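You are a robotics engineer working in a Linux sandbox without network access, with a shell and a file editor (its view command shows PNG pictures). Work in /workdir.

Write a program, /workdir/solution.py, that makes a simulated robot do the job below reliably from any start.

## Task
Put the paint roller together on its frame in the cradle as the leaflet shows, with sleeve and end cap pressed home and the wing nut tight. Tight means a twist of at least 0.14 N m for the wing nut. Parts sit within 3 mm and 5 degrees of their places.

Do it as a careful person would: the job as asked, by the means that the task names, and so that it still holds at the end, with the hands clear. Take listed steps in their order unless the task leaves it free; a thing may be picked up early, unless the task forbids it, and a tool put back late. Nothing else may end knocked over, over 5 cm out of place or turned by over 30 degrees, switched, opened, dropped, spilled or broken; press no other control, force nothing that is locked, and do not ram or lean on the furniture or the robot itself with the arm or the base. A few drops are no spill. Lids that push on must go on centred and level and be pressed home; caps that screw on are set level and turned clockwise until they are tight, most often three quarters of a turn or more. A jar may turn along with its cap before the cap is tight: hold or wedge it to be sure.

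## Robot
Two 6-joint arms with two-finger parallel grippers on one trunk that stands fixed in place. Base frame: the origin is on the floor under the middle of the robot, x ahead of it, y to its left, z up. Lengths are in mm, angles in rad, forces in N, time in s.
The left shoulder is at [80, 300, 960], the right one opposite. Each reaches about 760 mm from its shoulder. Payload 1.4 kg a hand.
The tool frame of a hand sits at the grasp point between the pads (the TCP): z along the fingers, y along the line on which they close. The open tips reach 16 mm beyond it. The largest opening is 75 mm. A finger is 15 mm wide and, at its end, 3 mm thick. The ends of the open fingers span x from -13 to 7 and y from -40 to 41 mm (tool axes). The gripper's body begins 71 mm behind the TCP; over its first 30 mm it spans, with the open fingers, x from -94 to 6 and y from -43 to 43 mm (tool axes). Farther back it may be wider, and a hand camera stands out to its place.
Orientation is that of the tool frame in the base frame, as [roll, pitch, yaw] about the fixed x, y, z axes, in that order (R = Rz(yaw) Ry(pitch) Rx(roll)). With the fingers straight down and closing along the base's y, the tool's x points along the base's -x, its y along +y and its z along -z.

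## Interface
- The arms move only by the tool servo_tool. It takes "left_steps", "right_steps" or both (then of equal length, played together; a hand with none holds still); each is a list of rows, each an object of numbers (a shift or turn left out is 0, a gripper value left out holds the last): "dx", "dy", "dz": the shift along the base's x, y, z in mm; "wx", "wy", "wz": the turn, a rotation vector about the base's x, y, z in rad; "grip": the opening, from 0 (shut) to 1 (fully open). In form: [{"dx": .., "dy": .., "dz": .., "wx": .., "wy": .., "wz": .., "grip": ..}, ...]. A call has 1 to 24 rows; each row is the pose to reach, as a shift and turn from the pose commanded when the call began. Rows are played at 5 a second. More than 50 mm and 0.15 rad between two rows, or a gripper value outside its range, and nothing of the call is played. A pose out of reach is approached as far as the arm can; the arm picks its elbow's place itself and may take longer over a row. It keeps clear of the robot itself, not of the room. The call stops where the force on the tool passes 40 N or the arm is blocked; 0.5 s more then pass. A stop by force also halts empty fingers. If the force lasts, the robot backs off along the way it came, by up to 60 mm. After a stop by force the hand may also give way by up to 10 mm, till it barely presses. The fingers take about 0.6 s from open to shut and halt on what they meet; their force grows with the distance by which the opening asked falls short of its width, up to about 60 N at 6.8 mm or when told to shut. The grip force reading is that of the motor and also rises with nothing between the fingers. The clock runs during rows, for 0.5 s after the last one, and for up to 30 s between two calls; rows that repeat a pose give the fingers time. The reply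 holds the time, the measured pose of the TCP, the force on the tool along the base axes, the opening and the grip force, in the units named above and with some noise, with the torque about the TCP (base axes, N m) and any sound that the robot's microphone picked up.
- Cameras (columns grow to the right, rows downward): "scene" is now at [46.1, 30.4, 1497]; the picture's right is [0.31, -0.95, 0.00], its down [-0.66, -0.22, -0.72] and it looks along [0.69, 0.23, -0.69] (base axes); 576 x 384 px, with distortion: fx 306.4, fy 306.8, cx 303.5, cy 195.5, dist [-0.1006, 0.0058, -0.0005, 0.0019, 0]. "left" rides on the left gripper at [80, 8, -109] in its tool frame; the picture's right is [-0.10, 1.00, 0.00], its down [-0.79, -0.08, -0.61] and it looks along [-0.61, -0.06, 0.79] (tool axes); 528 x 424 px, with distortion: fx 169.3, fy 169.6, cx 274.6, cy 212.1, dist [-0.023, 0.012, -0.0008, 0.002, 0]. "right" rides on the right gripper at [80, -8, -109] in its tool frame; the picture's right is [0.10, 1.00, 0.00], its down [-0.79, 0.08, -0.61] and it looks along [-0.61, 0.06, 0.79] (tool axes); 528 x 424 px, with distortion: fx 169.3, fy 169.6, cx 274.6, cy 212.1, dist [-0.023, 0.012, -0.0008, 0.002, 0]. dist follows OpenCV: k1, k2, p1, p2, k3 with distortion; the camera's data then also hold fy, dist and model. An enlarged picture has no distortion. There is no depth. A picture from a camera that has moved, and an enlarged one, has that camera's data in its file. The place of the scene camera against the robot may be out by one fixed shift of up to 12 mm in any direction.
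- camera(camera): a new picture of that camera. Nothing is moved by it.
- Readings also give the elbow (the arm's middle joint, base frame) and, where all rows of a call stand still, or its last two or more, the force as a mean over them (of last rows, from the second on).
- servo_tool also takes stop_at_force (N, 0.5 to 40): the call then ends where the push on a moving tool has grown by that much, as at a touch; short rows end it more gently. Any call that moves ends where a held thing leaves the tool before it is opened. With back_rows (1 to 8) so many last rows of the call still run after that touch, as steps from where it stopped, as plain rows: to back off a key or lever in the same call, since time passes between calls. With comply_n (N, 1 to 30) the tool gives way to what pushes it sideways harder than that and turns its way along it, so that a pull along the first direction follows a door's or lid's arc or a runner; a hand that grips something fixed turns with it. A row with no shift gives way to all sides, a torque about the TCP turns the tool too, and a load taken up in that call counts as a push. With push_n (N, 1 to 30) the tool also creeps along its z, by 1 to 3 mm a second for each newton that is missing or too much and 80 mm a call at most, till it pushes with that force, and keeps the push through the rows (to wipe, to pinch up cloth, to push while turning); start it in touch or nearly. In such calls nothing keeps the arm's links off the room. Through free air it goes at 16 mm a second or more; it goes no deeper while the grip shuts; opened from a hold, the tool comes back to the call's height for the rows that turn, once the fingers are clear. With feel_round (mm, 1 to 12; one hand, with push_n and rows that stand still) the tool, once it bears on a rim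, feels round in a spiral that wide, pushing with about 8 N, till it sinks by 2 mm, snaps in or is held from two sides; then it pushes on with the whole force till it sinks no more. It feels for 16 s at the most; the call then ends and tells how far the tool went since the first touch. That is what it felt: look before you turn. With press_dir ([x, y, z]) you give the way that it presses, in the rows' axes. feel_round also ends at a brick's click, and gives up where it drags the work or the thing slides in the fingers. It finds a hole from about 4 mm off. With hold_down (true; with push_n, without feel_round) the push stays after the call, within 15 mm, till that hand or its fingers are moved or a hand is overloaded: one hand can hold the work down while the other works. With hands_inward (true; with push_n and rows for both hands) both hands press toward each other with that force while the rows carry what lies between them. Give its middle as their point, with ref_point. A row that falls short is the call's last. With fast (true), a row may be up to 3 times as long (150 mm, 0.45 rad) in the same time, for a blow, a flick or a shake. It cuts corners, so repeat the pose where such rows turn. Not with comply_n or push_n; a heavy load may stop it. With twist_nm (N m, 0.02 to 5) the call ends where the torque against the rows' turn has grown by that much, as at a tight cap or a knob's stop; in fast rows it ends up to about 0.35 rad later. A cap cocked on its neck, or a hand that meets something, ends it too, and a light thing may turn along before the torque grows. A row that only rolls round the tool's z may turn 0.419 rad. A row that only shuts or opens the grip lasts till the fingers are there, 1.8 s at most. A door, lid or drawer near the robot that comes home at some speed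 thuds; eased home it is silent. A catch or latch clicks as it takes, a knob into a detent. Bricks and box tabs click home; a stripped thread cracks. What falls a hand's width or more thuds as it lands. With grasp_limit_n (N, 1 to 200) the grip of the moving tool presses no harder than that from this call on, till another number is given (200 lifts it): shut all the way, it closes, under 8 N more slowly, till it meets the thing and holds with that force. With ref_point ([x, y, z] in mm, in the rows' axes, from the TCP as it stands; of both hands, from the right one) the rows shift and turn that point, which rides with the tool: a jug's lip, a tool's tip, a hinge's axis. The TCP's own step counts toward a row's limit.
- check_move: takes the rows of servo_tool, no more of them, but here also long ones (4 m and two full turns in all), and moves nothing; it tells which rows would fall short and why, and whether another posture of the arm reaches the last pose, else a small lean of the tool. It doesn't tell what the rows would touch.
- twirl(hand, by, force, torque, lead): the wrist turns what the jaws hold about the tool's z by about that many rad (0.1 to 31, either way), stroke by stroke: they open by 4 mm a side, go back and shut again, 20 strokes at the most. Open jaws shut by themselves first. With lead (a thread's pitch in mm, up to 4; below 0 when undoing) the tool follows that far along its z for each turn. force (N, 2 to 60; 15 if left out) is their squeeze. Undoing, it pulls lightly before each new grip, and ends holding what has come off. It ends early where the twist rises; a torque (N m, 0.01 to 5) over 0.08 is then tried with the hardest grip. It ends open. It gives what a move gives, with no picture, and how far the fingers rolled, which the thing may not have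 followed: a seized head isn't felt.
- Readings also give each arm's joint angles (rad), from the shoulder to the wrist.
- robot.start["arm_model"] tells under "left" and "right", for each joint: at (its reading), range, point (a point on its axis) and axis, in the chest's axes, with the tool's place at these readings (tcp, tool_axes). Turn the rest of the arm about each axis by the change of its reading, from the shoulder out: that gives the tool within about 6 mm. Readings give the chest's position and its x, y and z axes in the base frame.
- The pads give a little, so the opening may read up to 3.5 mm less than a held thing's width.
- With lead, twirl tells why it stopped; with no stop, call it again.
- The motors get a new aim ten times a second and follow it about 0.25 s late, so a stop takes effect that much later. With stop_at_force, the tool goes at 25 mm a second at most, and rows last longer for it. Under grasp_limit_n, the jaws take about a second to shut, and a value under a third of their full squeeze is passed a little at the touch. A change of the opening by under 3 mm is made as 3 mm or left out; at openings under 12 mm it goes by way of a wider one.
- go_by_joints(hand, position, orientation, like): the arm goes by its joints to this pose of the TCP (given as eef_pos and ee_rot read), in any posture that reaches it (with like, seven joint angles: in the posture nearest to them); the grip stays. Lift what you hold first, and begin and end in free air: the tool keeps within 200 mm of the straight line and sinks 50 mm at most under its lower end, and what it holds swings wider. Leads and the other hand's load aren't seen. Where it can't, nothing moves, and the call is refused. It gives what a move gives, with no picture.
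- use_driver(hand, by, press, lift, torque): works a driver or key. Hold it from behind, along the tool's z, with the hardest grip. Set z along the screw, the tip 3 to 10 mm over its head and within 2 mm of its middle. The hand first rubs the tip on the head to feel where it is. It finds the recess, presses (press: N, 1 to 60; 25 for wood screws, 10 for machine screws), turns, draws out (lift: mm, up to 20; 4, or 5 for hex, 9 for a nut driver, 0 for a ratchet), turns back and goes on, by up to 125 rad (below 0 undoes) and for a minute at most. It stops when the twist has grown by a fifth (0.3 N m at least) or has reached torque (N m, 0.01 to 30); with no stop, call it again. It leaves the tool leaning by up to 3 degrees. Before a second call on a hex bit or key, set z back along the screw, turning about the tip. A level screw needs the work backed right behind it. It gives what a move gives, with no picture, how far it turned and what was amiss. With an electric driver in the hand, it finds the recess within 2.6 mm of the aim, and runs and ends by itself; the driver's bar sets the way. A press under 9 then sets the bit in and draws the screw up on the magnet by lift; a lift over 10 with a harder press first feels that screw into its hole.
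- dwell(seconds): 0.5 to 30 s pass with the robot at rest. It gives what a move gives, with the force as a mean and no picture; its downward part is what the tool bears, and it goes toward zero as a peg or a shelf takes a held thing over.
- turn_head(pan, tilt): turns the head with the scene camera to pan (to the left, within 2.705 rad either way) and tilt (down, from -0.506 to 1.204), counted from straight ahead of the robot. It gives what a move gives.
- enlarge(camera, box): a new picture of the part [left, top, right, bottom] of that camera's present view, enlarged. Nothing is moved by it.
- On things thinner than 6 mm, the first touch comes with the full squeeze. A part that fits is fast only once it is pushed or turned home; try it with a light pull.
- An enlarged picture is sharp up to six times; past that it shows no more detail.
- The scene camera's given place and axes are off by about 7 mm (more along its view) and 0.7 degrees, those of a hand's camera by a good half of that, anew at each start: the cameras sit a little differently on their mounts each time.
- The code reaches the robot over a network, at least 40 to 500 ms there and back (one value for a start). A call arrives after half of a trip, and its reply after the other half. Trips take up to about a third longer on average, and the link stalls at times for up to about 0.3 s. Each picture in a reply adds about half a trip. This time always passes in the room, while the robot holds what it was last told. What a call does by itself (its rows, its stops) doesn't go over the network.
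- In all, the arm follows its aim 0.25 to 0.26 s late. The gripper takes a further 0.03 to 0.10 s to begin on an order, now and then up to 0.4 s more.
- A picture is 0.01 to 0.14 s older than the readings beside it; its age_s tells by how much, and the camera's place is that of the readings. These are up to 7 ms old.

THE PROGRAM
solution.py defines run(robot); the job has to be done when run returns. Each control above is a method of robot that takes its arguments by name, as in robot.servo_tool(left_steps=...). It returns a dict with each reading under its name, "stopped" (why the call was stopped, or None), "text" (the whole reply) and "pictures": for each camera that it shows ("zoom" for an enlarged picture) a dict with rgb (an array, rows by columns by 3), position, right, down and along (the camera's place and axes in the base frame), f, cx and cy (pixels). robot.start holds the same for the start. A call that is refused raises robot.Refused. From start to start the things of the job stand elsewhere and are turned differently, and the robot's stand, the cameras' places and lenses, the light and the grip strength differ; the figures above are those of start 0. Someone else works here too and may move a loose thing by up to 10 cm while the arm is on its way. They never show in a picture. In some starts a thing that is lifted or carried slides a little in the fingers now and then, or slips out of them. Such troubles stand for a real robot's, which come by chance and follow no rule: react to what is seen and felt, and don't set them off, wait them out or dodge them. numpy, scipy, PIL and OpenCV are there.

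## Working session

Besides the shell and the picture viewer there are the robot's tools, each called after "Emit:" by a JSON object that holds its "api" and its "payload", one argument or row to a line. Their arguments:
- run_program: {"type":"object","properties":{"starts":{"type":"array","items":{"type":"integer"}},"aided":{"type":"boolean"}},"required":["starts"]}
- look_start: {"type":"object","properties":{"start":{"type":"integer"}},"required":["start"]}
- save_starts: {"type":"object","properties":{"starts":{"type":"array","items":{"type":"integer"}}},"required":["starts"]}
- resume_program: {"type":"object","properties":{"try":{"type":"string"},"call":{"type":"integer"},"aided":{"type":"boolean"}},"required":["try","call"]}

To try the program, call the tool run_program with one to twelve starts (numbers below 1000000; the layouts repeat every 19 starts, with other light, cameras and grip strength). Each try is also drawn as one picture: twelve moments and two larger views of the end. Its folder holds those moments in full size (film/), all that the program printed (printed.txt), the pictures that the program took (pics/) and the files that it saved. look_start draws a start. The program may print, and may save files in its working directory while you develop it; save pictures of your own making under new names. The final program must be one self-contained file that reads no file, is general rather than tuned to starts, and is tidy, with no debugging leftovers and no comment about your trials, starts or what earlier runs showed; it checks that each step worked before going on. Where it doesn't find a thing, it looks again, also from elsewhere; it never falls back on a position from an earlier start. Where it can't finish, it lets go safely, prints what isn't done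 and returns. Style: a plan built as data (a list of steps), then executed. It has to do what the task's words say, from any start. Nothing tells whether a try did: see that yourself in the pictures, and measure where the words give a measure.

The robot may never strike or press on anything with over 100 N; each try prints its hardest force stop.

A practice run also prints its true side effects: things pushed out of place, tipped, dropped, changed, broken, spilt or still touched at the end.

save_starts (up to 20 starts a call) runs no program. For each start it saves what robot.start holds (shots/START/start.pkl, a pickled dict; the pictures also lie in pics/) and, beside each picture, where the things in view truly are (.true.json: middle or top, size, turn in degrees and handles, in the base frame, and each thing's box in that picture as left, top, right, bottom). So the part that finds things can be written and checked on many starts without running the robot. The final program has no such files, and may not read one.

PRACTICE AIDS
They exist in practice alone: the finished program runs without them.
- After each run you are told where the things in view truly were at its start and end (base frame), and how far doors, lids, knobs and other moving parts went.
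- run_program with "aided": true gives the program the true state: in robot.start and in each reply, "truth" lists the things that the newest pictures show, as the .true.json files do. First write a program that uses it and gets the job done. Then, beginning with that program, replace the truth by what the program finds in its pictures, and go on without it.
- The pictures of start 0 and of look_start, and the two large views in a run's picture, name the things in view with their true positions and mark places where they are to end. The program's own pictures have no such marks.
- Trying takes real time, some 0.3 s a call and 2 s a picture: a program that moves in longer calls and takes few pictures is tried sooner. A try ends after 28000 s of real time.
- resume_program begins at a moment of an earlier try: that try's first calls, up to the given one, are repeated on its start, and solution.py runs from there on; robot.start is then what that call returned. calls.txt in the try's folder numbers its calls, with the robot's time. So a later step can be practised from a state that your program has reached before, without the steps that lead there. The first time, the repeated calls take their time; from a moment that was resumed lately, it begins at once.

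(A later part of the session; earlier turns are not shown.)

```bash
cd /workdir && cat src/p8*
```

```text
# --------------------------------------------------------------------------------------- moving

def travel(world, hand, goal, width=None):
    """Goes clear of everything to joint readings."""
    if not world.arms[hand].allows(goal):
        raise Trouble(f"a place is out of the {hand} arm's reach")
    world.arms[hand].synchronise()
    world.arms[hand].follow(route(world, hand, goal, width), width=width)


def steer(world, hand, T, pace=0.25):
    """Moves the tool along a straight line to pose T."""
    start = world.place(hand)
    step = offset(start, T)
    path = [start @ nudge(share * step) for share in np.linspace(0, 1, 7)[1:]]
    world.arms[hand].follow(world.joints(hand, np.array(path)), pace)


def settle(world, hand, T, point, tolerance, tries=12):
    """Jogs a point of the tool and its turn to within six tolerances of pose T.  Tells whether it had to."""
    arm = world.arms[hand]
    return arm.settle(arm.tool(arm.q) @ inv(world.place(hand)) @ T, point, np.array(tolerance), tries)


def headroom(world, hand, height):
    """Joint readings that take the tool straight up by a height, or as far as the arm can."""
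    qs = world.joints(hand, lifted(world.place(hand), np.linspace(0, height, 11)[1:]))
    return qs[:np.argmin(np.r_[world.arms[hand].allows(qs), False])]


def rise(world, hand, height, pace=0.4):
    qs = headroom(world, hand, height)
    if len(qs):
        world.arms[hand].follow(qs, pace)


def withdraw(world, hand):
    """Raises a hand that is close to things till it is clear."""
    arm = world.arms[hand]
    if world.table is not None:
        qs = np.vstack([arm.q, headroom(world, hand, 200)])
        best = np.argmax(np.minimum(clearance(world, hand, qs), 35))
        if best:
            arm.follow(qs[1:best + 1], 0.4)


def nod(world, hand, height, pace=0.1):
    """Raises or lowers the tool by the shoulder alone, which keeps it on a truer line than all joints would."""
    arm = world.arms[hand]
    arm.follow([arm.q + np.eye(6)[1] * height / arm.jacobian(arm.q, 0 * Z)[2, 1]], pace, rest=2)


def home(arm):
    return arm.solve(pose((230, 1.07 * arm.base[1], 1010), lean(0, 20 * DEG)))


def park(world, hands=HANDS):
    """Takes hands out of the scene camera's view of the table, the nearer one first."""
    for hand in sorted(hands, key=lambda hand: world.place(hand)[0, 3]):
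        arm = world.arms[hand]
        if norm(arm.q - home(arm)) > 0.1:
            travel(world, hand, home(arm))


def watch(world, hand, point, across=None):
    """Brings a hand's camera to a view of a point; tells whether there is one."""
    views = vantages(world, hand, point, across)
    if views:
        travel(world, hand, views[0], Arm.OPENING)
    return bool(views)


def approach(world, hand, T, width, point):
    """Takes a tool to pose T, and the other hand to watch a point from the side.

    Gives the cameras that have the work in view.
    """
    goal = world.joints(hand, T)
    if not clearance(world, hand, [goal], width, ["axle", "cradle", *PARTS])[0] > 35:
        park(world, [other(hand)])
    travel(world, hand, goal, width)
    if not watch(world, other(hand), point, unit(T[:3, 2] * [1, 1, 0])):
        return [hand, "scene"]
    world.look(other(hand), "cradle")
    return [hand, other(hand)]


# --------------------------------------------------------------------------------------- seeing

def corners(world, name):
    return apply(world.place(name), world.solid(name).corners)


def stack(world):
    return ["axle", *world.children("axle")]


def survey(world):
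    """Confirms or finds anew each part that should be loose."""
    park(world)
    loose = [name for name in PARTS if world.parents.get(name) in (None, SLEEVE)]
    picture = world.shoot("scene", box(*world.table.T, [TABLE]), 0)
    for name in loose:
        if name in world.values and world.see(picture, name, least=0.5) is False and not world.look("scene", name):
            world.forget(name)
    find_parts(world, picture, loose)


def see_held(world, picture, name):
    """Fits a part that is in a hand, where it may have slid."""
    hand, pads = world.parents[name], pose(R=world.values[name][:3, :3].T)
    about = inv(world.values[name])[:3, 3]
    pads[:3, 3] = about
    if picture.camera == hand:
        world.loosen(name, [0.3, 0.1, 0.3, 0.003, 0.006, 0.003], pads)
    found = world.see(picture, name)
    if found is False and picture.camera == hand:
        return world.see(picture, name, [(hand, world.values[name], [7, 1, 7, 0.06, 0.25, 0.06], about)])
    return found


def see_stack(world, picture, but=None):
    """Fits the axle and the parts on it: first as a whole, which is hard to mistake, then one by one."""
    found = world.see(picture, "stack", [("axle", np.eye(4), [0.8, 0.8, 0.5, 0.008, 0.008, 0], 150 * Z)], 0.35)
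    world.forget("stack")
    for thing in stack(world)[::-1] if found else ():
        if thing != but:
            world.see(picture, thing)
    return found


def look_at_work(world, cameras, name, low=AXLE_TOP - 45):
    """Looks at a part together with the axle and what is on it, from a height up."""
    for camera in cameras:
        points = np.vstack([corners(world, name), apply(world.place("axle"), box((-9, 9), (-9, 9), (low, low + 45)))])
        picture = world.shoot(camera, points)
        see_stack(world, picture)
        if world.parents[name] in HANDS and not see_held(world, picture, name) and camera == world.parents[name]:
            raise Trouble(f"the {name} isn't seen in the hand")


def jolt(world):
    """Allows for the frame's having shifted in the cradle under a touch, and the parts on their axle."""
    world.loosen("axle", [0.4, 0.8, 0.1, 0.008, 0.004, 0], pose(Z * 20))
    for name in world.children("axle"):
        T = world.values[name]
        centred = pose(Z * T[2, 3], swing(T[:3, 2], Z) @ T[:3, :3])
        world.put(name, "axle", centred, [0.6, 0.6, 0.5, 0.012, 0.012, 0.1 * PARTS[name].winged])


def on_axle(world, name):
    """A part's pose against the axle: how far its lower face is off the axis, its height, and its lean."""
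    T = world.between("axle", name)[0]
    return norm(T[:2, 3]), T[2, 3], angle(T[:3, 2], Z)


# ------------------------------------------------------------------------------------- handling

def holding(world, name):
    """Whether the fingers stand as far apart as they would on a part."""
    grasp = world.grasps[name]
    return 0.4 * grasp.hold.width < world.arms[grasp.hand].width < 2 * PARTS[name].radius + 3


def check_hold(world, name):
    """Looks how a part sits in the fingers, and takes note if it has turned in them."""
    hand, hold = world.parents[name], world.grasps[name].hold
    if not holding(world, name) or not see_held(world, world.shoot(hand, corners(world, name)), name):
        raise Trouble(f"the {name} isn't seen in the hand")
    world.grasps[name] = min(grasps_at(name, hand, hold), key=lambda grasp: norm(offset(inv(grasp.tool), world.values[name])[3:]))


def pick(world, name, grasp, place):
    """Takes a part that stands at a pose on the table, and lifts it."""
    hand, hold, arm = grasp.hand, grasp.hold, world.arms[grasp.hand]
    spin = inv(world.place(name)) @ place

    def goal(tool, height=0):
        return pose(Z * height) @ world.place(name) @ spin @ tool

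    def close_in(tool, height):
        steer(world, hand, goal(tool, height))
        for _ in range(3):
            if world.look(hand, name) is False:
                raise Trouble(f"the {name} has moved")
            if not settle(world, hand, goal(tool), 11 * Z, [1.4, 1.4, 1.2, 0.03, 0.03, 0.05]):
                break

    travel(world, hand, world.joints(hand, goal(grasp.before, HOVER)), hold.opening)
    if not world.look(hand, name):
        raise Trouble(f"the {name} isn't where it was")
    close_in(grasp.before, 9)
    if hold.entry:
        close_in(grasp.tool, 0)
    arm.grip(PARTS[name].squeeze)
    world.grasps[name] = grasp
    if not holding(world, name) or arm.width < hold.width - 6 and hold.plain:
        raise Trouble(f"the fingers missed the {name}")
    spread = [2.5, 0.7, 2.5, 0.03, 0.06, 0.03] if hold.plain else [3, 3, 3, 0.15, 0.15, 0.15]
    world.put(name, hand, inv(grasp.tool), spread, hold.point)
    rise(world, hand, HOVER)
    check_hold(world, name)


def set_down(world, name, stage):
    """Puts a held part on the table at a pose, to be taken anew."""
    hand, opening = world.parents[name], world.grasps[name].hold.opening

    def goal(height):
        T = stage @ inv(world.values[name])
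        return pose(Z * (height + max(TABLE - apply(T, gripper(opening).corners)[:, 2].min(), 0))) @ T

    park(world, [other(hand)])
    travel(world, hand, world.joints(hand, goal(HOVER)))
    world.look(hand, "cradle")
    check_hold(world, name)
    steer(world, hand, goal(12))
    settle(world, hand, goal(4), 11 * Z, [5, 5, 2, 0.03, 0.03, 0.1])
    nod(world, hand, -14)
    if name in world.tops:
        world.tops[name] = stage[:3, 2]
    world.forget(name)
    world.arms[hand].fingers(opening, rows=3)
    rise(world, hand, HOVER)


def put_back(world, name):
    """Sets a held part down in the open, in whichever way its grasp allows."""
    with contextlib.suppress(Trouble):
        check_hold(world, name)
    for puts in stagings(world, name):
        if world.grasps[name] in puts:
            return set_down(world, name, puts[world.grasps[name]][1])
    raise Trouble(f"there is no place to put the {name}")


def poise(world, name, onto, heading, height):
    """The tool's pose that holds a part at a height over the foot of the axle or of the sleeve."""
    return world.place(onto) @ pose(Z * height, rot(Z * heading)) @ inv(world.values[name])


def align(world, name, look, goal, tolerance):
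    """Jogs the middle of a held part's lower face to where the tool's pose goal() has it, looking after each move."""
    for _ in range(7):
        look()
        if not settle(world, world.parents[name], goal(), world.values[name][:3, 3], tolerance):
            return


def started(world, name):
    """Whether a held part has come far enough onto the axle to be let go."""
    part = PARTS[name]
    off, height, _ = on_axle(world, name)
    if part.winged:
        return off < 1.5 and height < AXLE_TOP
    return off < 3 and height < (AXLE_TOP - 5 if part.mouth == AXLE_TOP else part.mouth + 1)


def thread(world, name):
    """Brings a held part over the axle, starts it there, and lowers it as far as the hand can go."""
    hand, part = world.parents[name], PARTS[name]
    _, heading, low = mounting(world, name, world.grasps[name])
    if heading is None:
        raise Trouble(f"the hold on the {name} doesn't suit the axle")
    goal = functools.partial(poise, world, name, "axle", heading)
    cameras = approach(world, hand, goal(AXLE_TOP + 30), None, apply(world.place("axle"), Z * part.mouth))
    look = functools.partial(look_at_work, world, cameras, name, part.mouth - 45)
    tolerance = np.array([0.6, 0.6, 2, 0.03, 0.03, 0.1]) * (1 if part.mouth == AXLE_TOP else 1.5)
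    look_at_work(world, cameras, name, COLLAR)
    for _ in range(5):
        steer(world, hand, goal(part.mouth + 10))
        align(world, name, look, lambda: goal(part.mouth + 4), tolerance)
        nod(world, hand, -20)
        jolt(world)
        look()
        if started(world, name):
            break
        rise(world, hand, 26, 0.25)
        jolt(world)
        look()
    else:
        raise Trouble(f"the {name} doesn't go on")
    if part.mouth == AXLE_TOP and not part.winged:
        steer(world, hand, goal(max(low, part.seat + part.snug) + 1), 0.15)
    return cameras


def clear_axle(world, hand):
    rise(world, hand, max(TABLE + AXLE_TOP + 45 - world.place(hand)[2, 3], 20))


def leave(world, name):
    """Lets go of a part on the axle and takes the hand up, clear of the axle."""
    hand, part = world.parents[name], PARTS[name]
    T = world.between("axle", name)[0]
    height = T[2, 3] if part.winged else part.seat + part.snug
    world.put(name, "axle", pose(Z * height, swing(T[:3, 2], Z) @ T[:3, :3]), [1, 1, 3, 0.02, 0.02, 0.2 * part.winged])
    world.arms[hand].fingers(world.grasps[name].hold.width + 14, rows=3)
    clear_axle(world, hand)


def try_cap(world):
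    """Lets the held end cap drop into the standing sleeve; gives how far it then stays above its seat."""
    hand, top, seat = world.parents[CAP], PARTS[SLEEVE].height, PARTS[CAP].seat - PARTS[SLEEVE].seat
    heading = mounting(world, CAP, world.grasps[CAP], SLEEVE)[1]
    if heading is None:
        raise Trouble(f"the hold on the {CAP} doesn't suit the {SLEEVE}")
    goal = functools.partial(poise, world, CAP, SLEEVE, heading)
    cameras = approach(world, hand, goal(top + 30), None, apply(world.place(SLEEVE), Z * top))

    def look():
        for camera in cameras:
            picture = world.shoot(camera, np.vstack([corners(world, CAP), corners(world, SLEEVE)]))
            found = world.see(picture, SLEEVE)
            seen = see_held(world, picture, CAP) if world.parents[CAP] == hand else world.see(picture, CAP)
            if found is False or not seen and (camera == hand or world.parents[CAP] == SLEEVE):
                raise Trouble(f"the {CAP} and the {SLEEVE} aren't where they should be")

    look()
    steer(world, hand, goal(top + 10))
    align(world, CAP, look, lambda: goal(top + 4), [1, 1, 2, 0.03, 0.03, 0.1])
    settle(world, hand, goal(top - 4), world.values[CAP][:3, 3], [1.5, 1.5, 2, 0.03, 0.03, 0.1])
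    world.arms[hand].fingers(world.grasps[CAP].hold.opening, rows=3)
    world.loosen(SLEEVE, [2, 2, 0, 0.005, 0.005, 0])
    world.put(CAP, SLEEVE, pose(Z * (seat + 1)), [0.4, 0.4, 2, 0.015, 0.015, 0])
    look()
    look()
    rise(world, hand, 40)
    return world.values[CAP][2, 3] - seat


def measure(world, name, cameras, anywhere=False):
    """Finds a part at or near its seat, or anywhere on the axle; gives its height above its seat, or None."""
    part, seen = PARTS[name], False
    heights = np.arange(part.seat, AXLE_TOP + 5 if anywhere else part.seat + part.snug + 1, 6)
    guesses = [("axle", pose(Z * height, rot(Z * yaw)), [0.6, 0.6, 2.5, 0.02, 0.02, 0.15 * part.winged])
               for height in heights for yaw in np.arange(0, 180 if part.winged else 1, 15) * DEG]
    span = box(*[(-part.radius, part.radius)] * 2, (part.seat - 25, max(part.seat + part.height + 10, AXLE_TOP)))
    jolt(world)
    for camera in cameras:
        picture = world.shoot(camera, apply(world.place("axle"), span))
        if see_stack(world, picture, name) is not False or not part.winged:
            seen = world.see(picture, name, [None] if seen else guesses, 0.6 if anywhere else 0.5) or seen
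    return on_axle(world, name)[1] - part.seat if seen else None


def touch(world, name, width):
    """Sets two fingertips, this far apart, lightly on top of a part on the axle; gives the hand and the cameras."""
    def top():
        return apply(world.place(name), Z * PARTS[name].height)

    def goal(height):
        return pose(top() + Z * height, T[:3, :3]) @ pose(-TIP)

    hand, T = poking(world, top(), width, [name])
    cameras = approach(world, hand, goal(45), width, top())
    look_at_work(world, cameras, name)
    steer(world, hand, goal(10))
    for _ in range(4):
        look_at_work(world, cameras, name)
        if not settle(world, hand, goal(4), TIP, [1.2, 1.2, 2, 0.03, 0.03, 0.08]):
            break
    nod(world, hand, top()[2] - apply(world.place(hand), TIP)[2] - 6)
    return hand, cameras


def find_nut(world, hand):
    """Finds the wing nut on the axle; gives its height above its seat."""
    for camera in (hand, hand, "scene"):
        height = measure(world, NUT, [camera])
        if height is not None:
            return height
        world.loosen(hand + " offset", np.full(6, 0.005))
    world.forget(NUT)
    raise Trouble(f"the {NUT} isn't seen on the axle")


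def sweep(world, hand, tilt, heading):
    """Swings the fingers round the wing nut to a heading."""
    headings = np.linspace(yaw_of(world.between("axle", hand)[0]), heading, 10)[1:]
    path = world.joints(hand, np.array([spanner(world, heading, tilt) for heading in headings]))
    world.arms[hand].follow(path, 0.9)


def stroke(world, hand, tilt, start, end, squeeze):
    """Grips the wing nut at a heading, turns the hand to another and lets go.  The squeeze limits the twist.

    Gives the twist at the end, how far the nut has turned, and its height above its seat.
    """
    arm, before, half = world.arms[hand], yaw_of(world.values[NUT]), (start - end) / 2
    sweep(world, hand, tilt, start)
    settle(world, hand, spanner(world, start, tilt), 4 * Z, [4, 3, 4, 0.1, 0.1, 0.15], tries=4)
    arm.grip(squeeze)
    with contextlib.suppress(Stopped):
        sweep(world, hand, tilt, end)
    twist = arm.twist
    arm.fingers(SPAN)
    height = find_nut(world, hand)
    return twist, half + wrap(before - yaw_of(world.values[NUT]) - half, np.pi), height
```

```bash
cd /workdir && cat src/p9* && cat dev.py && cat ed.py && cat lib.py
```

```text
# ------------------------------------------------------------------------------------------ job

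TIGHT = 0.3     # N m as read: the twist asked for, and the joints' friction with a margin


def get_ready(world):
    """Lifts the hands out of the way and finds the cradle, the table and the leaflet."""
    for arm in world.arms.values():
        T = arm.tool(arm.q)
        arm.follow([arm.solve(pose((*T[:2, 3], 1000), lean(0, 20 * DEG))), home(arm)])
        arm.synchronise()
    for pan, tilt in ((0, 0.92), (0.15, 0.85), (-0.15, 1), (0.5, 0.8), (-0.5, 0.8)):
        picture = world.turn_head(pan, tilt)
        if find_cradle(world, picture):
            find_table(world, picture)
            if find_leaflet(world, picture):
                return
    raise Trouble("the cradle or the leaflet isn't seen")


def calibrate(world, hand):
    """Learns an arm's errors from how its camera sees its fingers and the cradle."""
    world.see(world.shoot(hand, apply(world.place(hand), box((0, 5), (-40, 40), (-25, 16)))), hand)
    seen = 0
    for across in (X, Y, unit(X + Y), unit(X - Y)):
        if seen < 2 and watch(world, hand, apply(world.place("cradle"), (0, -50, 110)), across):
            picture = world.shoot(hand, np.vstack([corners(world, "cradle"), corners(world, "axle")]), 25)
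            seen += bool(world.see(picture, "cradle") and world.see(picture, "axle"))
    park(world)
    if not seen:
        raise Trouble(f"the {hand} camera doesn't see the cradle")


def search(world, name):
    """Looks for a part from above with the hands' cameras."""
    for x, y in ((90, -80), (60, 150), (-130, 60), (-120, -220), (60, -280), (-80, 330)):
        point = apply(world.place("axle"), (x, y, 0))
        for hand in sorted(HANDS, key=lambda hand: norm(world.arms[hand].base - point)):
            if watch(world, hand, point):
                picture = world.shoot(hand)
                world.see(picture, "cradle")
                find_parts(world, picture, [name], patience=4)
                park(world)
                if name in world.values:
                    return
    raise Trouble(f"the {name} isn't seen")


def locate(world, name):
    """Finds a part that isn't mounted: on the table, else on the axle, else where the scene camera can't see it."""
    survey(world)
    if name not in world.values and measure(world, name, ["scene"], anywhere=True) is None:
        search(world, name)
    if name in world.tops and abs(world.place(name)[:3, 2] @ world.tops[name]) < 0.7:
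        del world.tops[name]


def move_aside(world, name):
    """Sets a part down in the open."""
    grasp, place, stage = choose(world, name, aside=True)
    pick(world, name, grasp, place)
    set_down(world, name, stage)


def make_room(world):
    """Moves into the open each part that the growing roller would put out of reach."""
    for turn_, name in enumerate(PARTS):
        with contextlib.suppress(Trouble):
            if name not in world.values:
                locate(world, name)
        if world.parents.get(name, "axle") is None:
            with world.supposing():
                for earlier in list(PARTS)[:turn_]:
                    world.put(earlier, "axle", pose(Z * PARTS[earlier].seat), np.zeros(6))
                later = ease(world, name)
            if later < 0.2 and ease(world, name) > later + 0.1:
                move_aside(world, name)
                survey(world)


def fetch(world, name, fitness=None):
    """Takes up a part with a hold that suits its use, after clearing its way or setting it down anew if need be."""
    for _ in range(5):
        locate(world, name)
        if world.parents[name] == "axle":
            return
        if name == SLEEVE and name not in world.tops and fitness is None:
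            find_top(world)
        elif not reaches(world, name):
            move_aside(world, in_the_way(world, name))
        else:
            grasp, place, stage = choose(world, name, fitness)
            pick(world, name, grasp, place)
            if stage is None:
                return
            set_down(world, name, stage)
    raise Trouble(f"no hold on the {name} suits its use")


def stand(world, name):
    """Has a part stand on end in the open."""
    for _ in range(3):
        locate(world, name)
        spots = free_spots(world, name)
        if world.place(name)[2, 2] > 0.9 and any(norm(world.place(name)[:3, 3] - spot) < 60 for spot in spots):
            return
        puts = reaches(world, name, pose(spots[0]))
        fetch(world, name, lambda grasp: puts[grasp][0] - 0.2 if grasp in puts else -np.inf)
        if world.grasps[name] not in puts:
            raise Trouble(f"the {name} has turned in the fingers")
        set_down(world, name, puts[world.grasps[name]][1])
    raise Trouble(f"the {name} doesn't stand")


def find_top(world):
    """Finds the sleeve's top end, which alone has a catch for the end cap: laid in there, the cap stays a little proud."""
    if SLEEVE not in world.tops:
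        stand(world, SLEEVE)
        fetch(world, CAP)
        proud = try_cap(world)
        if not -1 < proud < 2.5:
            raise Trouble(f"the {CAP} hasn't dropped into the {SLEEVE}")
        world.tops[SLEEVE] = Z if proud > 0.7 else -Z
    if world.parents.get(CAP) == SLEEVE:
        survey(world)
        move_aside(world, CAP)


def mount(world, name):
    """Puts a part on the axle."""
    part, cameras = PARTS[name], []
    world.hush()
    if world.parents.get(name) != "axle":
        fetch(world, name)
    if world.parents[name] in HANDS:
        cameras = thread(world, name)[1:]
        leave(world, name)
    elif on_axle(world, name)[1] > part.seat + part.snug + 3 and not part.winged:
        cameras = nudge_down(world, name)
    if measure(world, name, cameras + ["scene"]) is None or on_axle(world, name)[1] > part.seat + part.snug + 3:
        world.forget(name)
        raise Trouble(f"the {name} isn't down on the axle")


def nudge_down(world, name):
    """Pushes lightly on a part that has stuck on its way down the axle."""
    hand, cameras = touch(world, name, 2 * PARTS[name].radius - 8)
    world.arms[hand].push(-8 * Z, TIP)
    clear_axle(world, hand)
    return cameras


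def press(world, name, width):
    """Presses a part with two fingertips, this far apart, harder each time till it has snapped and is seen to be down."""
    hand, cameras = touch(world, name, width)
    for force in (16, 21, 26, 31):
        world.arms[hand].push(-force * Z, TIP)
        height = measure(world, name, cameras[::-1])
        if height is None or height < 2.2 and world.heard("snap"):
            break
        nod(world, hand, TABLE + PARTS[name].seat + PARTS[name].height + height - apply(world.place(hand), TIP)[2] - 5)
    clear_axle(world, hand)
    height = measure(world, name, cameras + ["scene"])
    if height is None or height > 2.5:
        raise Trouble(f"the {name} isn't home")
    if not world.heard("snap"):
        world.doubts.append(f"the {name} is down, but wasn't heard to snap home")


def tighten(world):
    """Runs the wing nut down by quarter turns, held by its tips and by its sides in turn, and makes it tight."""
    if world.parents.get(NUT) != "axle":
        mount(world, NUT)
    hand, tilt, low, high = swivel(world)
    middle = spanner(world, (low + high) / 2, tilt)
    park(world, [other(hand)])
    travel(world, hand, world.joints(hand, pose(Z * 45) @ middle), SPAN)
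    find_nut(world, hand)
    steer(world, hand, spanner(world, (low + high) / 2, tilt))
    down = False
    for _ in range(70):
        yaw = yaw_of(world.values[NUT])
        if down:
            # Fingers that close at a slant to the wings bear on them squarely, and can't slip off.
            starts = np.linspace(low + 25 * DEG, high, 30)
            slants = (yaw + 90 * DEG - starts) % np.pi
            best = np.argmin(np.abs(slants - 40 * DEG) + 0.2 * np.abs(starts - (low + high) / 2))
            start, squeeze = starts[best], 20 if slants[best] < 60 * DEG else 40
            end = start - np.clip(90 * DEG - slants[best], 10 * DEG, 25 * DEG)
        else:
            start, squeeze = high - (high - yaw) % (90 * DEG), 15
            end = max(high - (100 if abs(wrap(start - yaw, np.pi)) < 0.1 else 115) * DEG, low)
        twist, turned, height = stroke(world, hand, tilt, start, end, squeeze)
        if down and twist > TIGHT and turned < 8 * DEG:
            rise(world, hand, 50)
            return
        down = height < 1.5 and (twist > TIGHT or turned < max(start - end - 35 * DEG, (start - end) / 2))
    raise Trouble(f"the {NUT} doesn't come tight")


def inspect(world):
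    """Takes the hands clear and sees that the parts which show are at their places."""
    park(world)
    for name in (SLEEVE, CAP, "bush", NUT):
        height = measure(world, name, ["scene"])
        if height is not None and abs(height) > 3:
            raise Trouble(f"the {name} is {height:.0f} mm off its place")


def recover(world):
    """Leaves a held part on the axle or on the table, and takes the empty hands into the open."""
    for hand, arm in world.arms.items():
        for name in world.children(hand):
            arm.grip(PARTS[name].squeeze)
            if not holding(world, name):
                world.forget(name)
                world.tops.pop(name, None)
            elif started(world, name):
                leave(world, name)
            else:
                withdraw(world, hand)
                put_back(world, name)
        if arm.squeeze > 3:
            arm.fingers(arm.width + 16, rows=3)
        withdraw(world, hand)
    park(world)


PLAN = [
    (get_ready,),
    (calibrate, "left"),
    (calibrate, "right"),
    (make_room,),
    (mount, "hub"),
    (mount, "spacer tube"),
    (find_top,),
    (mount, SLEEVE),
    (press, SLEEVE, 42),
    (mount, CAP),
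    (press, CAP, 24),
    (mount, "bush"),
    (mount, NUT),
    (tighten,),
    (inspect,),
]


def execute(world, plan, attempts=5):
    """Does the steps in their order, each anew after a mishap.  Gives those that aren't done."""
    mishaps = Trouble, world.robot.Refused, np.linalg.LinAlgError
    for done, (step, *details) in enumerate(plan):
        for _ in range(attempts):
            try:
                step(world, *details)
                break
            except mishaps as trouble:
                print(f"{step.__name__}: {trouble}")
            for _ in range(attempts):
                with contextlib.suppress(*mishaps):
                    recover(world)
                    break
        else:
            return plan[done:]
    return []


def run(robot):
    world = World(robot)
    undone = execute(world, PLAN)
    for step, *details in undone:
        print("Not done:", step.__name__, *details[:1])
    for doubt in world.doubts:
        print("Not sure:", doubt)
    if not undone and not world.doubts:
        print("The roller is assembled and its wing nut is tight.")
import pickle, time, traceback, sys
np.set_printoptions(precision=2, suppress=True, linewidth=170)
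NOTES=[]
def note(*a):
    NOTES.append(f'[{len(REC.log)+REC.base} t{REC.clock:.0f}] '+' '.join(f'{x:.2f}' if isinstance(x,float) else str(x) for x in a))
class Recorder:
    def __init__(s, robot): s.r=robot; s.start=robot.start; s.Refused=robot.Refused; s.log=[]; s.tag=''; s.clock=0; s.truth={}; s.base=0; s.states={}
    def __getattr__(s, name):
        f=getattr(s.r,name)
        def call(**k):
            try: r=f(**k)
            except s.Refused as e: note('REFUSED',name,e); raise
            s.clock=r.get('clock',s.clock)
            for t in r.get('truth',[]) or []: s.truth[t['name']]=t
            e=dict(r,name=name,args=k,tag=s.tag,n=len(s.log)+1+s.base,fits=[],pictures=r.get('pictures',{}) if name in('camera','enlarge') else {})
            if name=='servo_tool': e['aim']={h:a.aim for h,a in W.arms.items()}
            s.log.append(e)
            if r.get('stopped'): note('STOP',r['stopped'])
            if r.get('heard'): note('HEARD',r['heard'])
            return r
        return call
def _pack(x): return (x.hand,tuple(vars(x.hold).values()),x.tilt,'G') if isinstance(x,Grasp) else x
def _unpack(x): return Grasp(x[0],Hold(*x[1]),x[2]) if isinstance(x,tuple) and x[-1:]==('G',) else x
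def state(w):
    return dict(grasps={k:_pack(g) for k,g in w.grasps.items()},cov=w.cov.astype(np.float64),values=dict(w.values),parents=dict(w.parents),mounts=w.mounts,table=w.table,extra={k:v for k,v in vars(w).items() if k not in('cov','values','parents','mounts','table','robot','arms','lenses','blocks','grasps')},
      arms={h:{k:(v.copy() if hasattr(v,'copy') else v) for k,v in vars(a).items() if k!='robot'} for h,a in w.arms.items()},lenses={c:dict(size=l.size,f=l.f,c=l.c,dist=l.dist) for c,l in w.lenses.items()})
def restore(robot,s):
    w=World.__new__(World); w.robot=robot; w.blocks={n:slice(6*i,6*i+6) for i,n in enumerate(World.NAMES)}; w.arms={}; w.lenses={}
    for k in('cov','values','parents','mounts','table'): setattr(w,k,s[k])
    vars(w).update(dict(dict(tops={},doubts=[]),**s['extra'])); w.grasps={k:_unpack(g) for k,g in s.get('grasps',{}).items()}
    if len(w.cov)<6*len(World.NAMES): w.cov=np.pad(w.cov,(0,6*len(World.NAMES)-len(w.cov)))
    for h,d in s['arms'].items(): a=w.arms[h]=Arm.__new__(Arm); vars(a).update(dict(dict(astray=False,heard='',sign=np.array([-1,1,1,1,-1,-1.]) if h=='left' else np.ones(6),zero=np.array([0,0,-.2403,.24,1.5708*(1 if h=='left' else -1),0])),**d),robot=robot)
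    for c,d in s['lenses'].items(): l=w.lenses[c]=Picture.__new__(Picture); vars(l).update(d)
    return w
_init=World.__init__
def _i(s,r):
    global W; W=s; _init(s,r)
World.__init__=_i
_match=World.match
def _m(s,pic,name,g):
    f=_match(s,pic,name,g)
    if f is not None and len(f.outline)>=15 and f.merit>-9:
        gg,ss=f.outline.edges(2); e=[e for e in REC.log if any(p['rgb'] is pic.rgb for p in e['pictures'].values())]
        if e: e[-1]['fits'].append(dict(name=name,support=f.support,merit=f.merit,px=f.outline.pixels.astype(np.float32),good=(np.abs(gg)<1)&(ss>.4),nudge=f.nudge,T=f.outline.T))
    return f
World.match=_m
_see=World.see
def _s(s,pic,name,*a,**k):
    r=_see(s,pic,name,*a,**k)
    if r is False and (name=='stack' or s.parents.get(name)!='axle' and name!='axle'): note('  unseen',name,pic.camera)
    return r
World.see=_s
def _short(x):
    if isinstance(x,Grasp): return f'{x.hand[0]}/{x.hold.station}{"" if x.hold.plain else "*"}/{x.tilt/DEG:.0f}'
    if isinstance(x,(tuple,list)): return '('+','.join(map(_short,x))+')'
    if isinstance(x,np.ndarray): return 'T'+str(x[:3,3].round()) if x.shape==(4,4) else str(x.round(2))
    return f'{x:.2f}' if isinstance(x,float) else str(x)
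def _trace(n,keep):
    f=globals()[n]
    @functools.wraps(f)
    def g(w,*a,**k):
        old=REC.tag
        if keep: REC.tag=n+' '+' '.join(x for x in a[:1] if isinstance(x,str)); REC.states[len(REC.log)+REC.base,n]=pickle.dumps((state(w),[_pack(x) for x in a])); note('>',n,_short(a))
        try: r=f(w,*a,**k)
        except Trouble as e:
            if not hasattr(e,'said'): e.said=1; note('TROUBLE',e)
            raise
        finally: REC.tag=old
        if n=='look_at_work': T=w.between('axle',a[1])[0]; note('   at',T[:3,3],'lean',T[:2,2]/DEG,'w',w.arms[a[0][0]].width if a[0][0] in HANDS else '')
        elif n=='stroke': e=[e for e in REC.log if e['name']=='servo_tool'][-2]; note(f'   stroke {a[2]/DEG:.0f}>{a[3]/DEG:.0f} F{a[4]} tz {r[0]} turned {r[1]/DEG:.0f} h {r[2]:.1f} w',e[a[0]+'_width'],'yaw',round(yaw_of(w.values[NUT])/DEG%180))
        elif n=='measure' and (REC.tag.startswith('tighten') or not REC.tag) and r is not None: pass
        elif n=='try_cap': note('   PROUD',r,w.values[CAP][:3,3],w.values[CAP][:2,2]/DEG,'truth tilt',REC.truth.get('roller sleeve',{}).get('tilt'))
        elif n=='pick': note('   held',offset(inv(a[1].tool),w.values[a[0]])*[1,1,1,57,57,57],'w',w.arms[a[1].hand].width)
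        elif r is not None and n!='survey': note('   ',n,'=',_short(r))
        return r
    globals()[n]=g; return f,g
_map=dict([_trace(n,True) for n in 'get_ready calibrate mount survey pick set_down thread leave press make_room find_top stand try_cap search nudge_down move_aside put_back tighten inspect recover'.split() if n in globals()]+[_trace(n,False) for n in 'choose measure look_at_work stroke swivel ease'.split() if n in globals()])
PLAN=[(_map.get(s[0],s[0]),*s[1:]) for s in PLAN]
_run=run
def run(robot):
    global REC,W
    REC=Recorder(robot); t0=time.time()
    try:
        if 'SAVED' in globals():
            import base64,zlib
            S=pickle.loads(zlib.decompress(base64.b64decode(SAVED))); key=min(S,key=lambda k:norm(S[k][0]-np.r_[robot.start['left_eef_pos'],robot.start['right_eef_pos']]))
            st,args=pickle.loads(S[key][1]); W=restore(REC,st); REC.base=key[1]
            args=[_unpack(x) for x in args]
            if 'resumed' in globals(): resumed(W,*args)
            else: execute(W,PLAN[[(s[0].__name__,*s[1:2]) for s in PLAN].index((key[2],*args[:1])):])
        else: _run(REC)
    except Exception: print(''.join(traceback.format_exc().splitlines(True)[-5:])); note(traceback.format_exc())
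    finally:
        pickle.dump(dict(start=dict(robot.start),log=REC.log,states=REC.states),open('log.pkl','wb')); open('notes.txt','w').write('\n'.join(NOTES)+'\n')
        print('calls',len(REC.log),'pics',sum(bool(e['pictures']) for e in REC.log),'clock',REC.clock,'real',round(time.time()-t0))
def sub(f,a,b,n=1):
    import glob
    f=glob.glob(f'/workdir/src/{f}*.py')[0] if not f.endswith('.py') else f
    s=open(f).read(); assert s.count(a)>=1,(f,a); open(f,'w').write(s.replace(a,b) if n==0 else s.replace(a,b,n))
def fn(f,name,new):
    """replace top-level def/class `name` by text"""
    import glob,re
    f=glob.glob(f'/workdir/src/{f}*.py')[0]; s=open(f).read()
    m=re.search(r'^(?:@.*\n)*(?:def|class) '+name+r'\b.*?(?=\n\n\n|\Z)',s,re.S|re.M) if False else re.search(r'^(?:def|class) '+name+r'\b.*?(?=\n\n\n|\n\Z)',s,re.S|re.M); assert m,name
    open(f,'w').write(s[:m.start()]+new.strip('\n')+s[m.end():] if new else s[:m.start()]+s[m.end()+3:])
import glob as _g
for _p in sorted(_g.glob('/workdir/src/p*.py')): exec(compile(open(_p).read(),_p,'exec'))
import pickle,sys,json,time
from PIL import Image, ImageDraw
from show import sheet
np.set_printoptions(precision=2,suppress=True,linewidth=170)
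def start_of(st): return pickle.load(open(f'/workdir/shots/{st%19}/start.pkl','rb'))
def truth_of(st):
    t=json.load(open(f'/workdir/shots/{st%19}/pics/000_scene.true.json')); t=t if isinstance(t,list) else t['things']
    return {x['name']:x for x in t}
class Still:
    def __init__(s,start): s.start=start
from show import load
TN={'hub':'roller hub','spacer tube':'spacer tube','sleeve':'roller sleeve','end cap':'roller end cap','bush':'brass bush','wing nut':'wing nut'}
def drawfit(fit,txt=''):
    o=fit.outline; im=Image.fromarray(o.picture.rgb); d=ImageDraw.Draw(im)
    if len(o):
        g,s=o.edges(2)
        for (u,v),gg,ss in zip(o.pixels,g,s): d.rectangle([u-.4,v-.4,u+.4,v+.4],fill=(0,255,0) if abs(gg)<1 and ss>.4 else (255,0,0))
    d.text((3,15),f'{fit.name} {fit.support:.2f} m {fit.merit:.2f} {txt}',fill=(255,0,255)); return im
def picof(e):
    cam=e['args']['camera']; return Picture(cam,e['pictures']['zoom' if e['name']=='enlarge' else cam])
def world_at(r,n):
    """saved world at or before call n, with the arms as read at n"""
    D=pickle.load(open(f'/workdir/runs/{r}/log.pkl','rb')); key=max([k for k in D['states'] if k[0]<=n],key=lambda k:k[0]); st,args=pickle.loads(D['states'][key])
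    src=open('/workdir/dev.py').read(); exec(src[src.index('def _pack'):src.index('_init=')],globals())
    w=restore(Still(D['start']),st); e=[e for e in D['log'] if e['n']<=n and 'left_eef_pos' in e][-1]
    for a in w.arms.values(): a.read(e)
    return w,D
```

```bash
cd /workdir && cat t34.py; cat build.py; cat t13.py; cat t18.py
```

```text
from lib import *
def at(run,n,step):
    D=pickle.load(open(f'/workdir/runs/{run}/log.pkl','rb')); st,args=pickle.loads(D['states'][n,step])
    src=open('/workdir/dev.py').read(); exec(src[src.index('def _pack'):src.index('_init=')],globals())
    return restore(Still(D['start']),st),[_unpack(a) for a in args]
def who(w,hand,q,op=None):
    L=w.limbs(hand,q); L[-1]=(gripper(op) if op else L[-1][0],L[-1][1]); B=[(f'L{i+1}',s,T) for i,(s,T) in enumerate(L[:3])]+[(f'palm',*L[3]),('fing',*L[4])]+[(n,SOLIDS[n],L[4][1]@w.values[n]) for n in w.children(hand)]
    r=[]; (front,right),(back,left)=w.table
    for nm,s,T in B:
        pts=apply(T,s.dots(8)); r+=[(round(SOLIDS[o].gap(apply(inv(w.place(o)),pts)).min()),nm,o) for o in SOLIDS if o in w.values and w.parents[o]!=hand]+[(round(pts[:,2].min()-740),nm,'table'),(round(left-pts[:,1].max()),nm,'leftwall'),(round(TRUNK.gap(pts).min()),nm,'trunk')]
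        r+=[(round(min(s2.gap(apply(inv(T2),pts)).min() for s2,T2 in w.limbs(other(hand),w.arms[other(hand)].q))),nm,'otherarm')]
    return ' '.join(f'{a}:{b}-{c[:8]}' for a,b,c in sorted(r)[:3])
def tell(w,hand,goal,op=None):
    a=w.arms[hand]; print('from',a.q/DEG,w.place(hand)[:3,3],'to',goal/DEG,a.tool(goal)[:3,3])
    for s in np.linspace(0,1,9): q=a.q+s*(goal-a.q); print(f'{s:.2f}',clearance(w,hand,[q],op).round(),who(w,hand,q,op))
    t0=time.time()
    try: print(route(w,hand,goal,op)/DEG)
    except Trouble as e: print(e)
    print(time.time()-t0)
if __name__=='__main__':
    w,(n,g,pl)=at('044_start32',223,'pick'); tell(w,g.hand,w.joints(g.hand,pose(Z*HOVER)@pl@g.before),75)
    w,(n,st)=at('044_start22',153,'set_down'); tell(w,'left',w.joints('left',pose(Z*HOVER)@st@inv(w.values[n])))
    w,(n,)=at('044_start30',421,'thread'); _,h,_=mounting(w,n,w.grasps[n]); tell(w,'right',w.joints('right',poise(w,n,'axle',h,AXLE_TOP+30)))
    w,(n,)=at('044_start30',451,'thread'); _,h,_=mounting(w,n,w.grasps[n]); tell(w,'right',w.joints('right',poise(w,n,'axle',h,AXLE_TOP+30)))
"""python3 build.py final | dev [extra files] [run_dir:call:step ...] -> solution.py"""
import sys,glob,pickle,zlib,base64,numpy as np
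s=''.join(open(p).read() for p in sorted(glob.glob('src/p*.py')))
if sys.argv[1]!='final':
    S={}
    for a in sys.argv[2:]:
        if ':' not in a: s+='\n\n'+open(a).read()+'\n'; continue
        r,n,step=a.split(':'); D=pickle.load(open(f'runs/{r}/log.pkl','rb')); e=[e for e in D['log'] if e['n']<=int(n) and 'left_eef_pos' in e][-1]
        S[r,int(n),step]=(np.r_[e['left_eef_pos'],e['right_eef_pos']],D['states'][int(n),step])
    if S: s+='\nSAVED=%r\n'%base64.b64encode(zlib.compress(pickle.dumps(S)))
    s+='\n'+open('dev.py').read()
open('solution.py','w').write(s); compile(s,'solution.py','exec'); print(len(s.splitlines()),'lines')
exec(open('lib.py').read())
LEAF={0:(86,81),1:(73,56),3:(110,13),4:(107,-71),5:(141,23),6:(114,31),7:(146,-95),8:(120,25),10:(155,22),12:(143,-34),13:(154,56),14:(154,-59)}
def true_world(st):
    w=World(Still(start_of(st))); tr=truth_of(st); c=np.array(tr['roller frame']['centre'])+[0,100,0]; c[2]=740
    w.put('cradle',None,pose(c),np.zeros(6)); w.put('axle','cradle',np.eye(4),np.zeros(6)); w.table=c[:2]+[[-247,-410],[375,492]]
    w.put('leaflet',None,pose(c+[*LEAF.get(st,(140,0)),0]),np.zeros(6))
    for n,p in PARTS.items():
        t=tr[TN[n]]; T=p.rests()[1 if t['tilt']>45 else 0][0]; T=turn(Z*(t['yaw']-90)*DEG)@T; mid=apply(T,Z*p.height/2)
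        w.put(n,None,pose(np.r_[(t['centre']-mid)[:2],740])@T,np.zeros(6))
    for h,y in (('left',1),('right',-1)): w.arms[h].q=w.arms[h].solve(pose((230,y*320,1010),lean(0,20*DEG)))
    return w
def sh(n,g): return f"{n[:4]} {g.hand[0]}{PARTS[n].holds.index(g.hold)} b{g.tilt/DEG:.0f}"
if __name__=='__main__':
  for st in eval(sys.argv[1]):
    w=true_world(st); print(st,w.place('axle')[:2,3],end=': ')
    for n,p in PARTS.items():
        t0=time.time()
        try:
            tk=reaches(w,n); g,_,S=choose(w,n); m=mounting(w,n,g)
            print(f"{sh(n,g)} m{tk[g][0]:.2f}",f"+{m[0]:.2f} drop{m[2]-p.seat:.0f}" if S is None else f'STAGE {angle(S[:3,2],Z)/DEG:.0f}',f'{time.time()-t0:.0f}s',end=' | ',flush=True)
        except Trouble as e: print(n,'FAIL',end=' | ')
        w.put(n,'axle',pose(Z*p.seat),np.zeros(6))
    print()
exec(open('t13.py').read().split("if __name__")[0])
st,n=int(sys.argv[1]),sys.argv[2]; w=true_world(st)
if len(sys.argv)<4:
  for m,p in PARTS.items():
    if m==n: break
    w.put(m,'axle',pose(Z*p.seat),np.zeros(6))
T=w.place(n); pl=alike(w,n,T)
def who(hand,q,op):
    L=w.limbs(hand,q); L[-1]=(gripper(op),L[-1][1]); B=[(f'L{i+1}',s,T) for i,(s,T) in enumerate(L[:3])]+[(f'palm{i}',Solid(p,spacing=50),L[3][1]) for i,p in enumerate(PALM.pieces)]+[('fing',*L[4])]
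    r=[]
    for nm,s,T in B:
        pts=apply(T,s.dots(8)); r+=[(round(SOLIDS[o].gap(apply(inv(w.place(o)),pts)).min()),nm,o) for o in SOLIDS if o in w.values and o!=n]+[(round(pts[:,2].min()-740+5*(nm=='fing')),nm,'table')]
    return ' '.join(f'{a}:{b}-{c[:4]}' for a,b,c in sorted(r)[:3])
res=[]
for hand in HANDS:
  for k,h in enumerate(PARTS[n].holds):
    for g in grasps_at(n,hand,h):
        tools=pl@g.tool; q=w.joints(hand,tools); q2=w.joints(hand,pose(Z*HOVER)@pl@g.before); l=np.minimum(w.arms[hand].leeway(q),w.arms[hand].leeway(q2)); ok=l>-0.1
        if ok.any():
            c=clearance(w,hand,q[ok],h.opening,(n,other(hand))); c2=clearance(w,hand,q2[ok],h.opening,(n,other(hand))); m=np.minimum(c,c2)+np.minimum(l[ok]-.04,0)*30; i=np.argmax(m)
            res.append((m[i],f'{hand[0]}{k} {g.tilt/DEG:.0f}: c {c[i]:.1f}/{c2[i]:.0f} l{l[ok][i]:.2f} q{(q[ok][i]/DEG).round()}',hand,q[ok][i],q2[ok][i],h.opening))
for m,t,hand,q,q2,op in sorted(res,key=lambda r:-r[0])[:5]: print(t,who(hand,q,op),'|',who(hand,q2,op))
```

```bash
cd /workdir && cat t35.py t36.py t31.py; timeout 300 python3 t36.py 2>&1 | tail -40
```

```text
from lib import *
import glob
rows=[]
for r in sorted(glob.glob('runs/044_*')):
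    w,D=world_at(r.split('/')[1],3); prev={}; paim={}; ok={h:True for h in HANDS}
    for e in D['log']:
        if 'left_eef_pos' not in e: continue
        for hand,arm in w.arms.items():
            arm.read(e); q=arm.q.copy()
            mine=e['name']=='servo_tool' and hand+'_steps' in e['args']
            if mine and e['stopped']: ok[hand]=False
            if mine and hand in paim and ok[hand]:
                R=e['args'][hand+'_steps']
                if len(R)>=5 and not e['args'].get('fast') and R[-1]==R[-2] and R[0]!=R[-1]:
                    S=arm.tool(paim[hand]); A=np.array([arm.solve(pose(S[:3,3]+[x['dx'],x['dy'],x['dz']],rot([x['wx'],x['wy'],x['wz']])@S[:3,:3])) for x in R])
                    L=arm.links(q); p=[l[:3,3] for l in L]; out=lambda a,b:(a-b)@np.array([np.cos(q[0]),np.sin(q[0]),0])
                    g=apply(L[-1],[-30,0,-100])
                    rows.append(np.r_[int(r[-2:])*2+(hand=='left'),e['n'],len(R),(A[-1]-prev[hand])*1e3,(A[-1]-A[max(-6,-len(A))])*1e3,(A[-1]-q)*1e3,q,out(p[2],p[1]),out(p[3],p[2]),out(g,p[3])])
            prev[hand]=q
            if e['name']=='servo_tool': paim[hand]=e['aim'][hand]
            if e['name']=='go_by_joints' and e['args']['hand']==hand: paim.pop(hand,None); ok[hand]=True
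rows=np.array(rows); np.save('follows.npy',rows); print(rows.shape)
import numpy as np
np.set_printoptions(precision=1,suppress=True,linewidth=170)
R=np.load('/workdir/follows.npy'); R=R[np.isfinite(R).all(1)]; D,Dl,E,Q=[R[:,3+6*i:9+6*i] for i in range(4)]; lev=R[:,-3:]/100
for j in range(6):
  for sg in(-1,1):
   for nm,sel in (('short',R[:,2]<=10),('long',R[:,2]>10)):
    m=(sg*D[:,j]>50)&(sg*Dl[:,j]>5)&sel
    if m.sum()<15: continue
    y=sg*E[m,j]; A=np.c_[np.ones(m.sum()),lev[m]]; c=np.linalg.lstsq(A,y,rcond=None)[0]
    grp=R[m,0]; res=y-A@c; means=np.array([res[grp==g].mean() for g in np.unique(grp) if (grp==g).sum()>4])
    print(j,sg,nm,m.sum(),'lag pct',np.percentile(y,[5,50,95]),'coef',c,'resid %.1f'%res.std(),'between arms %.1f'%(means.std() if len(means) else 0))
import numpy as np
np.set_printoptions(precision=2,suppress=True,linewidth=170)
R=np.load('/workdir/jogs.npy'); K,S,M,L,Q=[R[:,3+6*i:9+6*i] for i in range(5)]
for j in range(6):
  for sg in(-1,1):
    m=(sg*K[:,j]>2)&(sg*S[:,j]>0.6); k,s,mv=sg*K[m,j],sg*S[m,j],sg*M[m,j]
    print('J',j,sg,'n',m.sum(),'need pct',np.percentile(k-1.5*s,[10,50,90]).round(),'stuck',(mv<0.5).mean().round(2),end=' | ')
    for a,b in((0,2),(2,4),(4,8),(8,16),(16,50)):
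        n=(s>a)&(s<=b)
        if n.sum()>4: print(f'{a}-{b}:',n.sum(),np.percentile(mv[n]-s[n],[10,50,90]).round(),end=' ')
    print()
0 -1 short 18 lag pct [-1.9  5.9 14.9] coef [13.7 -0.3 -3.3 -0.1] resid 5.2 between arms 0.0
0 -1 long 363 lag pct [ 1.   5.8 12.2] coef [ 7.4 -0.2 -0.5 -0.2] resid 3.7 between arms 1.7
0 1 long 350 lag pct [-0.4  6.5 14.3] coef [13.6  0.5 -3.5  0.9] resid 4.6 between arms 2.1
1 -1 short 174 lag pct [12.8 26.6 35.3] coef [15.1  6.1  0.6  2.9] resid 4.5 between arms 1.8
1 -1 long 242 lag pct [ 1.3  7.1 29.1] coef [23.7  7.8 -2.7  1. ] resid 3.9 between arms 1.8
1 1 short 203 lag pct [13.6 22.1 35.6] coef [15.7  3.5  0.9 -1.5] resid 6.0 between arms 1.6
1 1 long 354 lag pct [12.5 22.6 31.4] coef [7.6 5.1 2.4 1.2] resid 4.7 between arms 1.9
2 -1 short 141 lag pct [ 4.9 16.9 31. ] coef [-4.6 -2.9 11.1  1.6] resid 8.7 between arms 4.6
2 -1 long 324 lag pct [ 4.9 19.  33.3] coef [1.7 0.2 6.8 1.8] resid 9.3 between arms 3.4
2 1 short 124 lag pct [-0.2 11.4 24. ] coef [ 0.3 -0.7  4.1  5.7] resid 6.6 between arms 3.0
2 1 long 279 lag pct [ 5.6 12.7 19.8] coef [5.2 0.4 2.7 2.6] resid 4.2 between arms 1.6
3 -1 short 188 lag pct [ 3.1 17.8 29.2] coef [17.1 -2.6 -0.7  8.1] resid 6.2 between arms 2.5
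3 -1 long 265 lag pct [ 2.8 17.7 32.3] coef [21.1  1.5 -7.1 13.4] resid 7.3 between arms 2.5
3 1 short 206 lag pct [ 6.5 14.4 24.7] coef [7.5 0.4 2.2 3.3] resid 5.6 between arms 2.4
3 1 long 358 lag pct [ 6.1 14.4 29.1] coef [33.4  1.2 -8.5  4.5] resid 6.7 between arms 2.0
4 -1 short 17 lag pct [ 5.5 11.9 20.3] coef [ 9.5  2.6  2.7 -5.7] resid 3.0 between arms 0.0
4 -1 long 294 lag pct [ 7.4 13.3 18.9] coef [-4.9  0.7  6.7  2.3] resid 3.3 between arms 1.7
4 1 long 300 lag pct [ 5.3 14.9 35.5] coef [33.   2.8 -8.6  2.2] resid 7.5 between arms 3.3
5 -1 short 22 lag pct [ 2.4 10.5 20. ] coef [16.7 -0.8 -2.8  1.3] resid 4.3 between arms 0.0
5 -1 long 310 lag pct [ 4.  10.9 21.2] coef [1.8 0.4 3.7 0.9] resid 5.1 between arms 1.9
5 1 short 16 lag pct [ 7.2 12.9 23.1] coef [-2.4 -0.3  7.8 -1.4] resid 6.7 between arms 0.0
5 1 long 286 lag pct [ 0.7  9.8 17.1] coef [5.  0.7 1.7 0.4] resid 5.2 between arms 2.4
```

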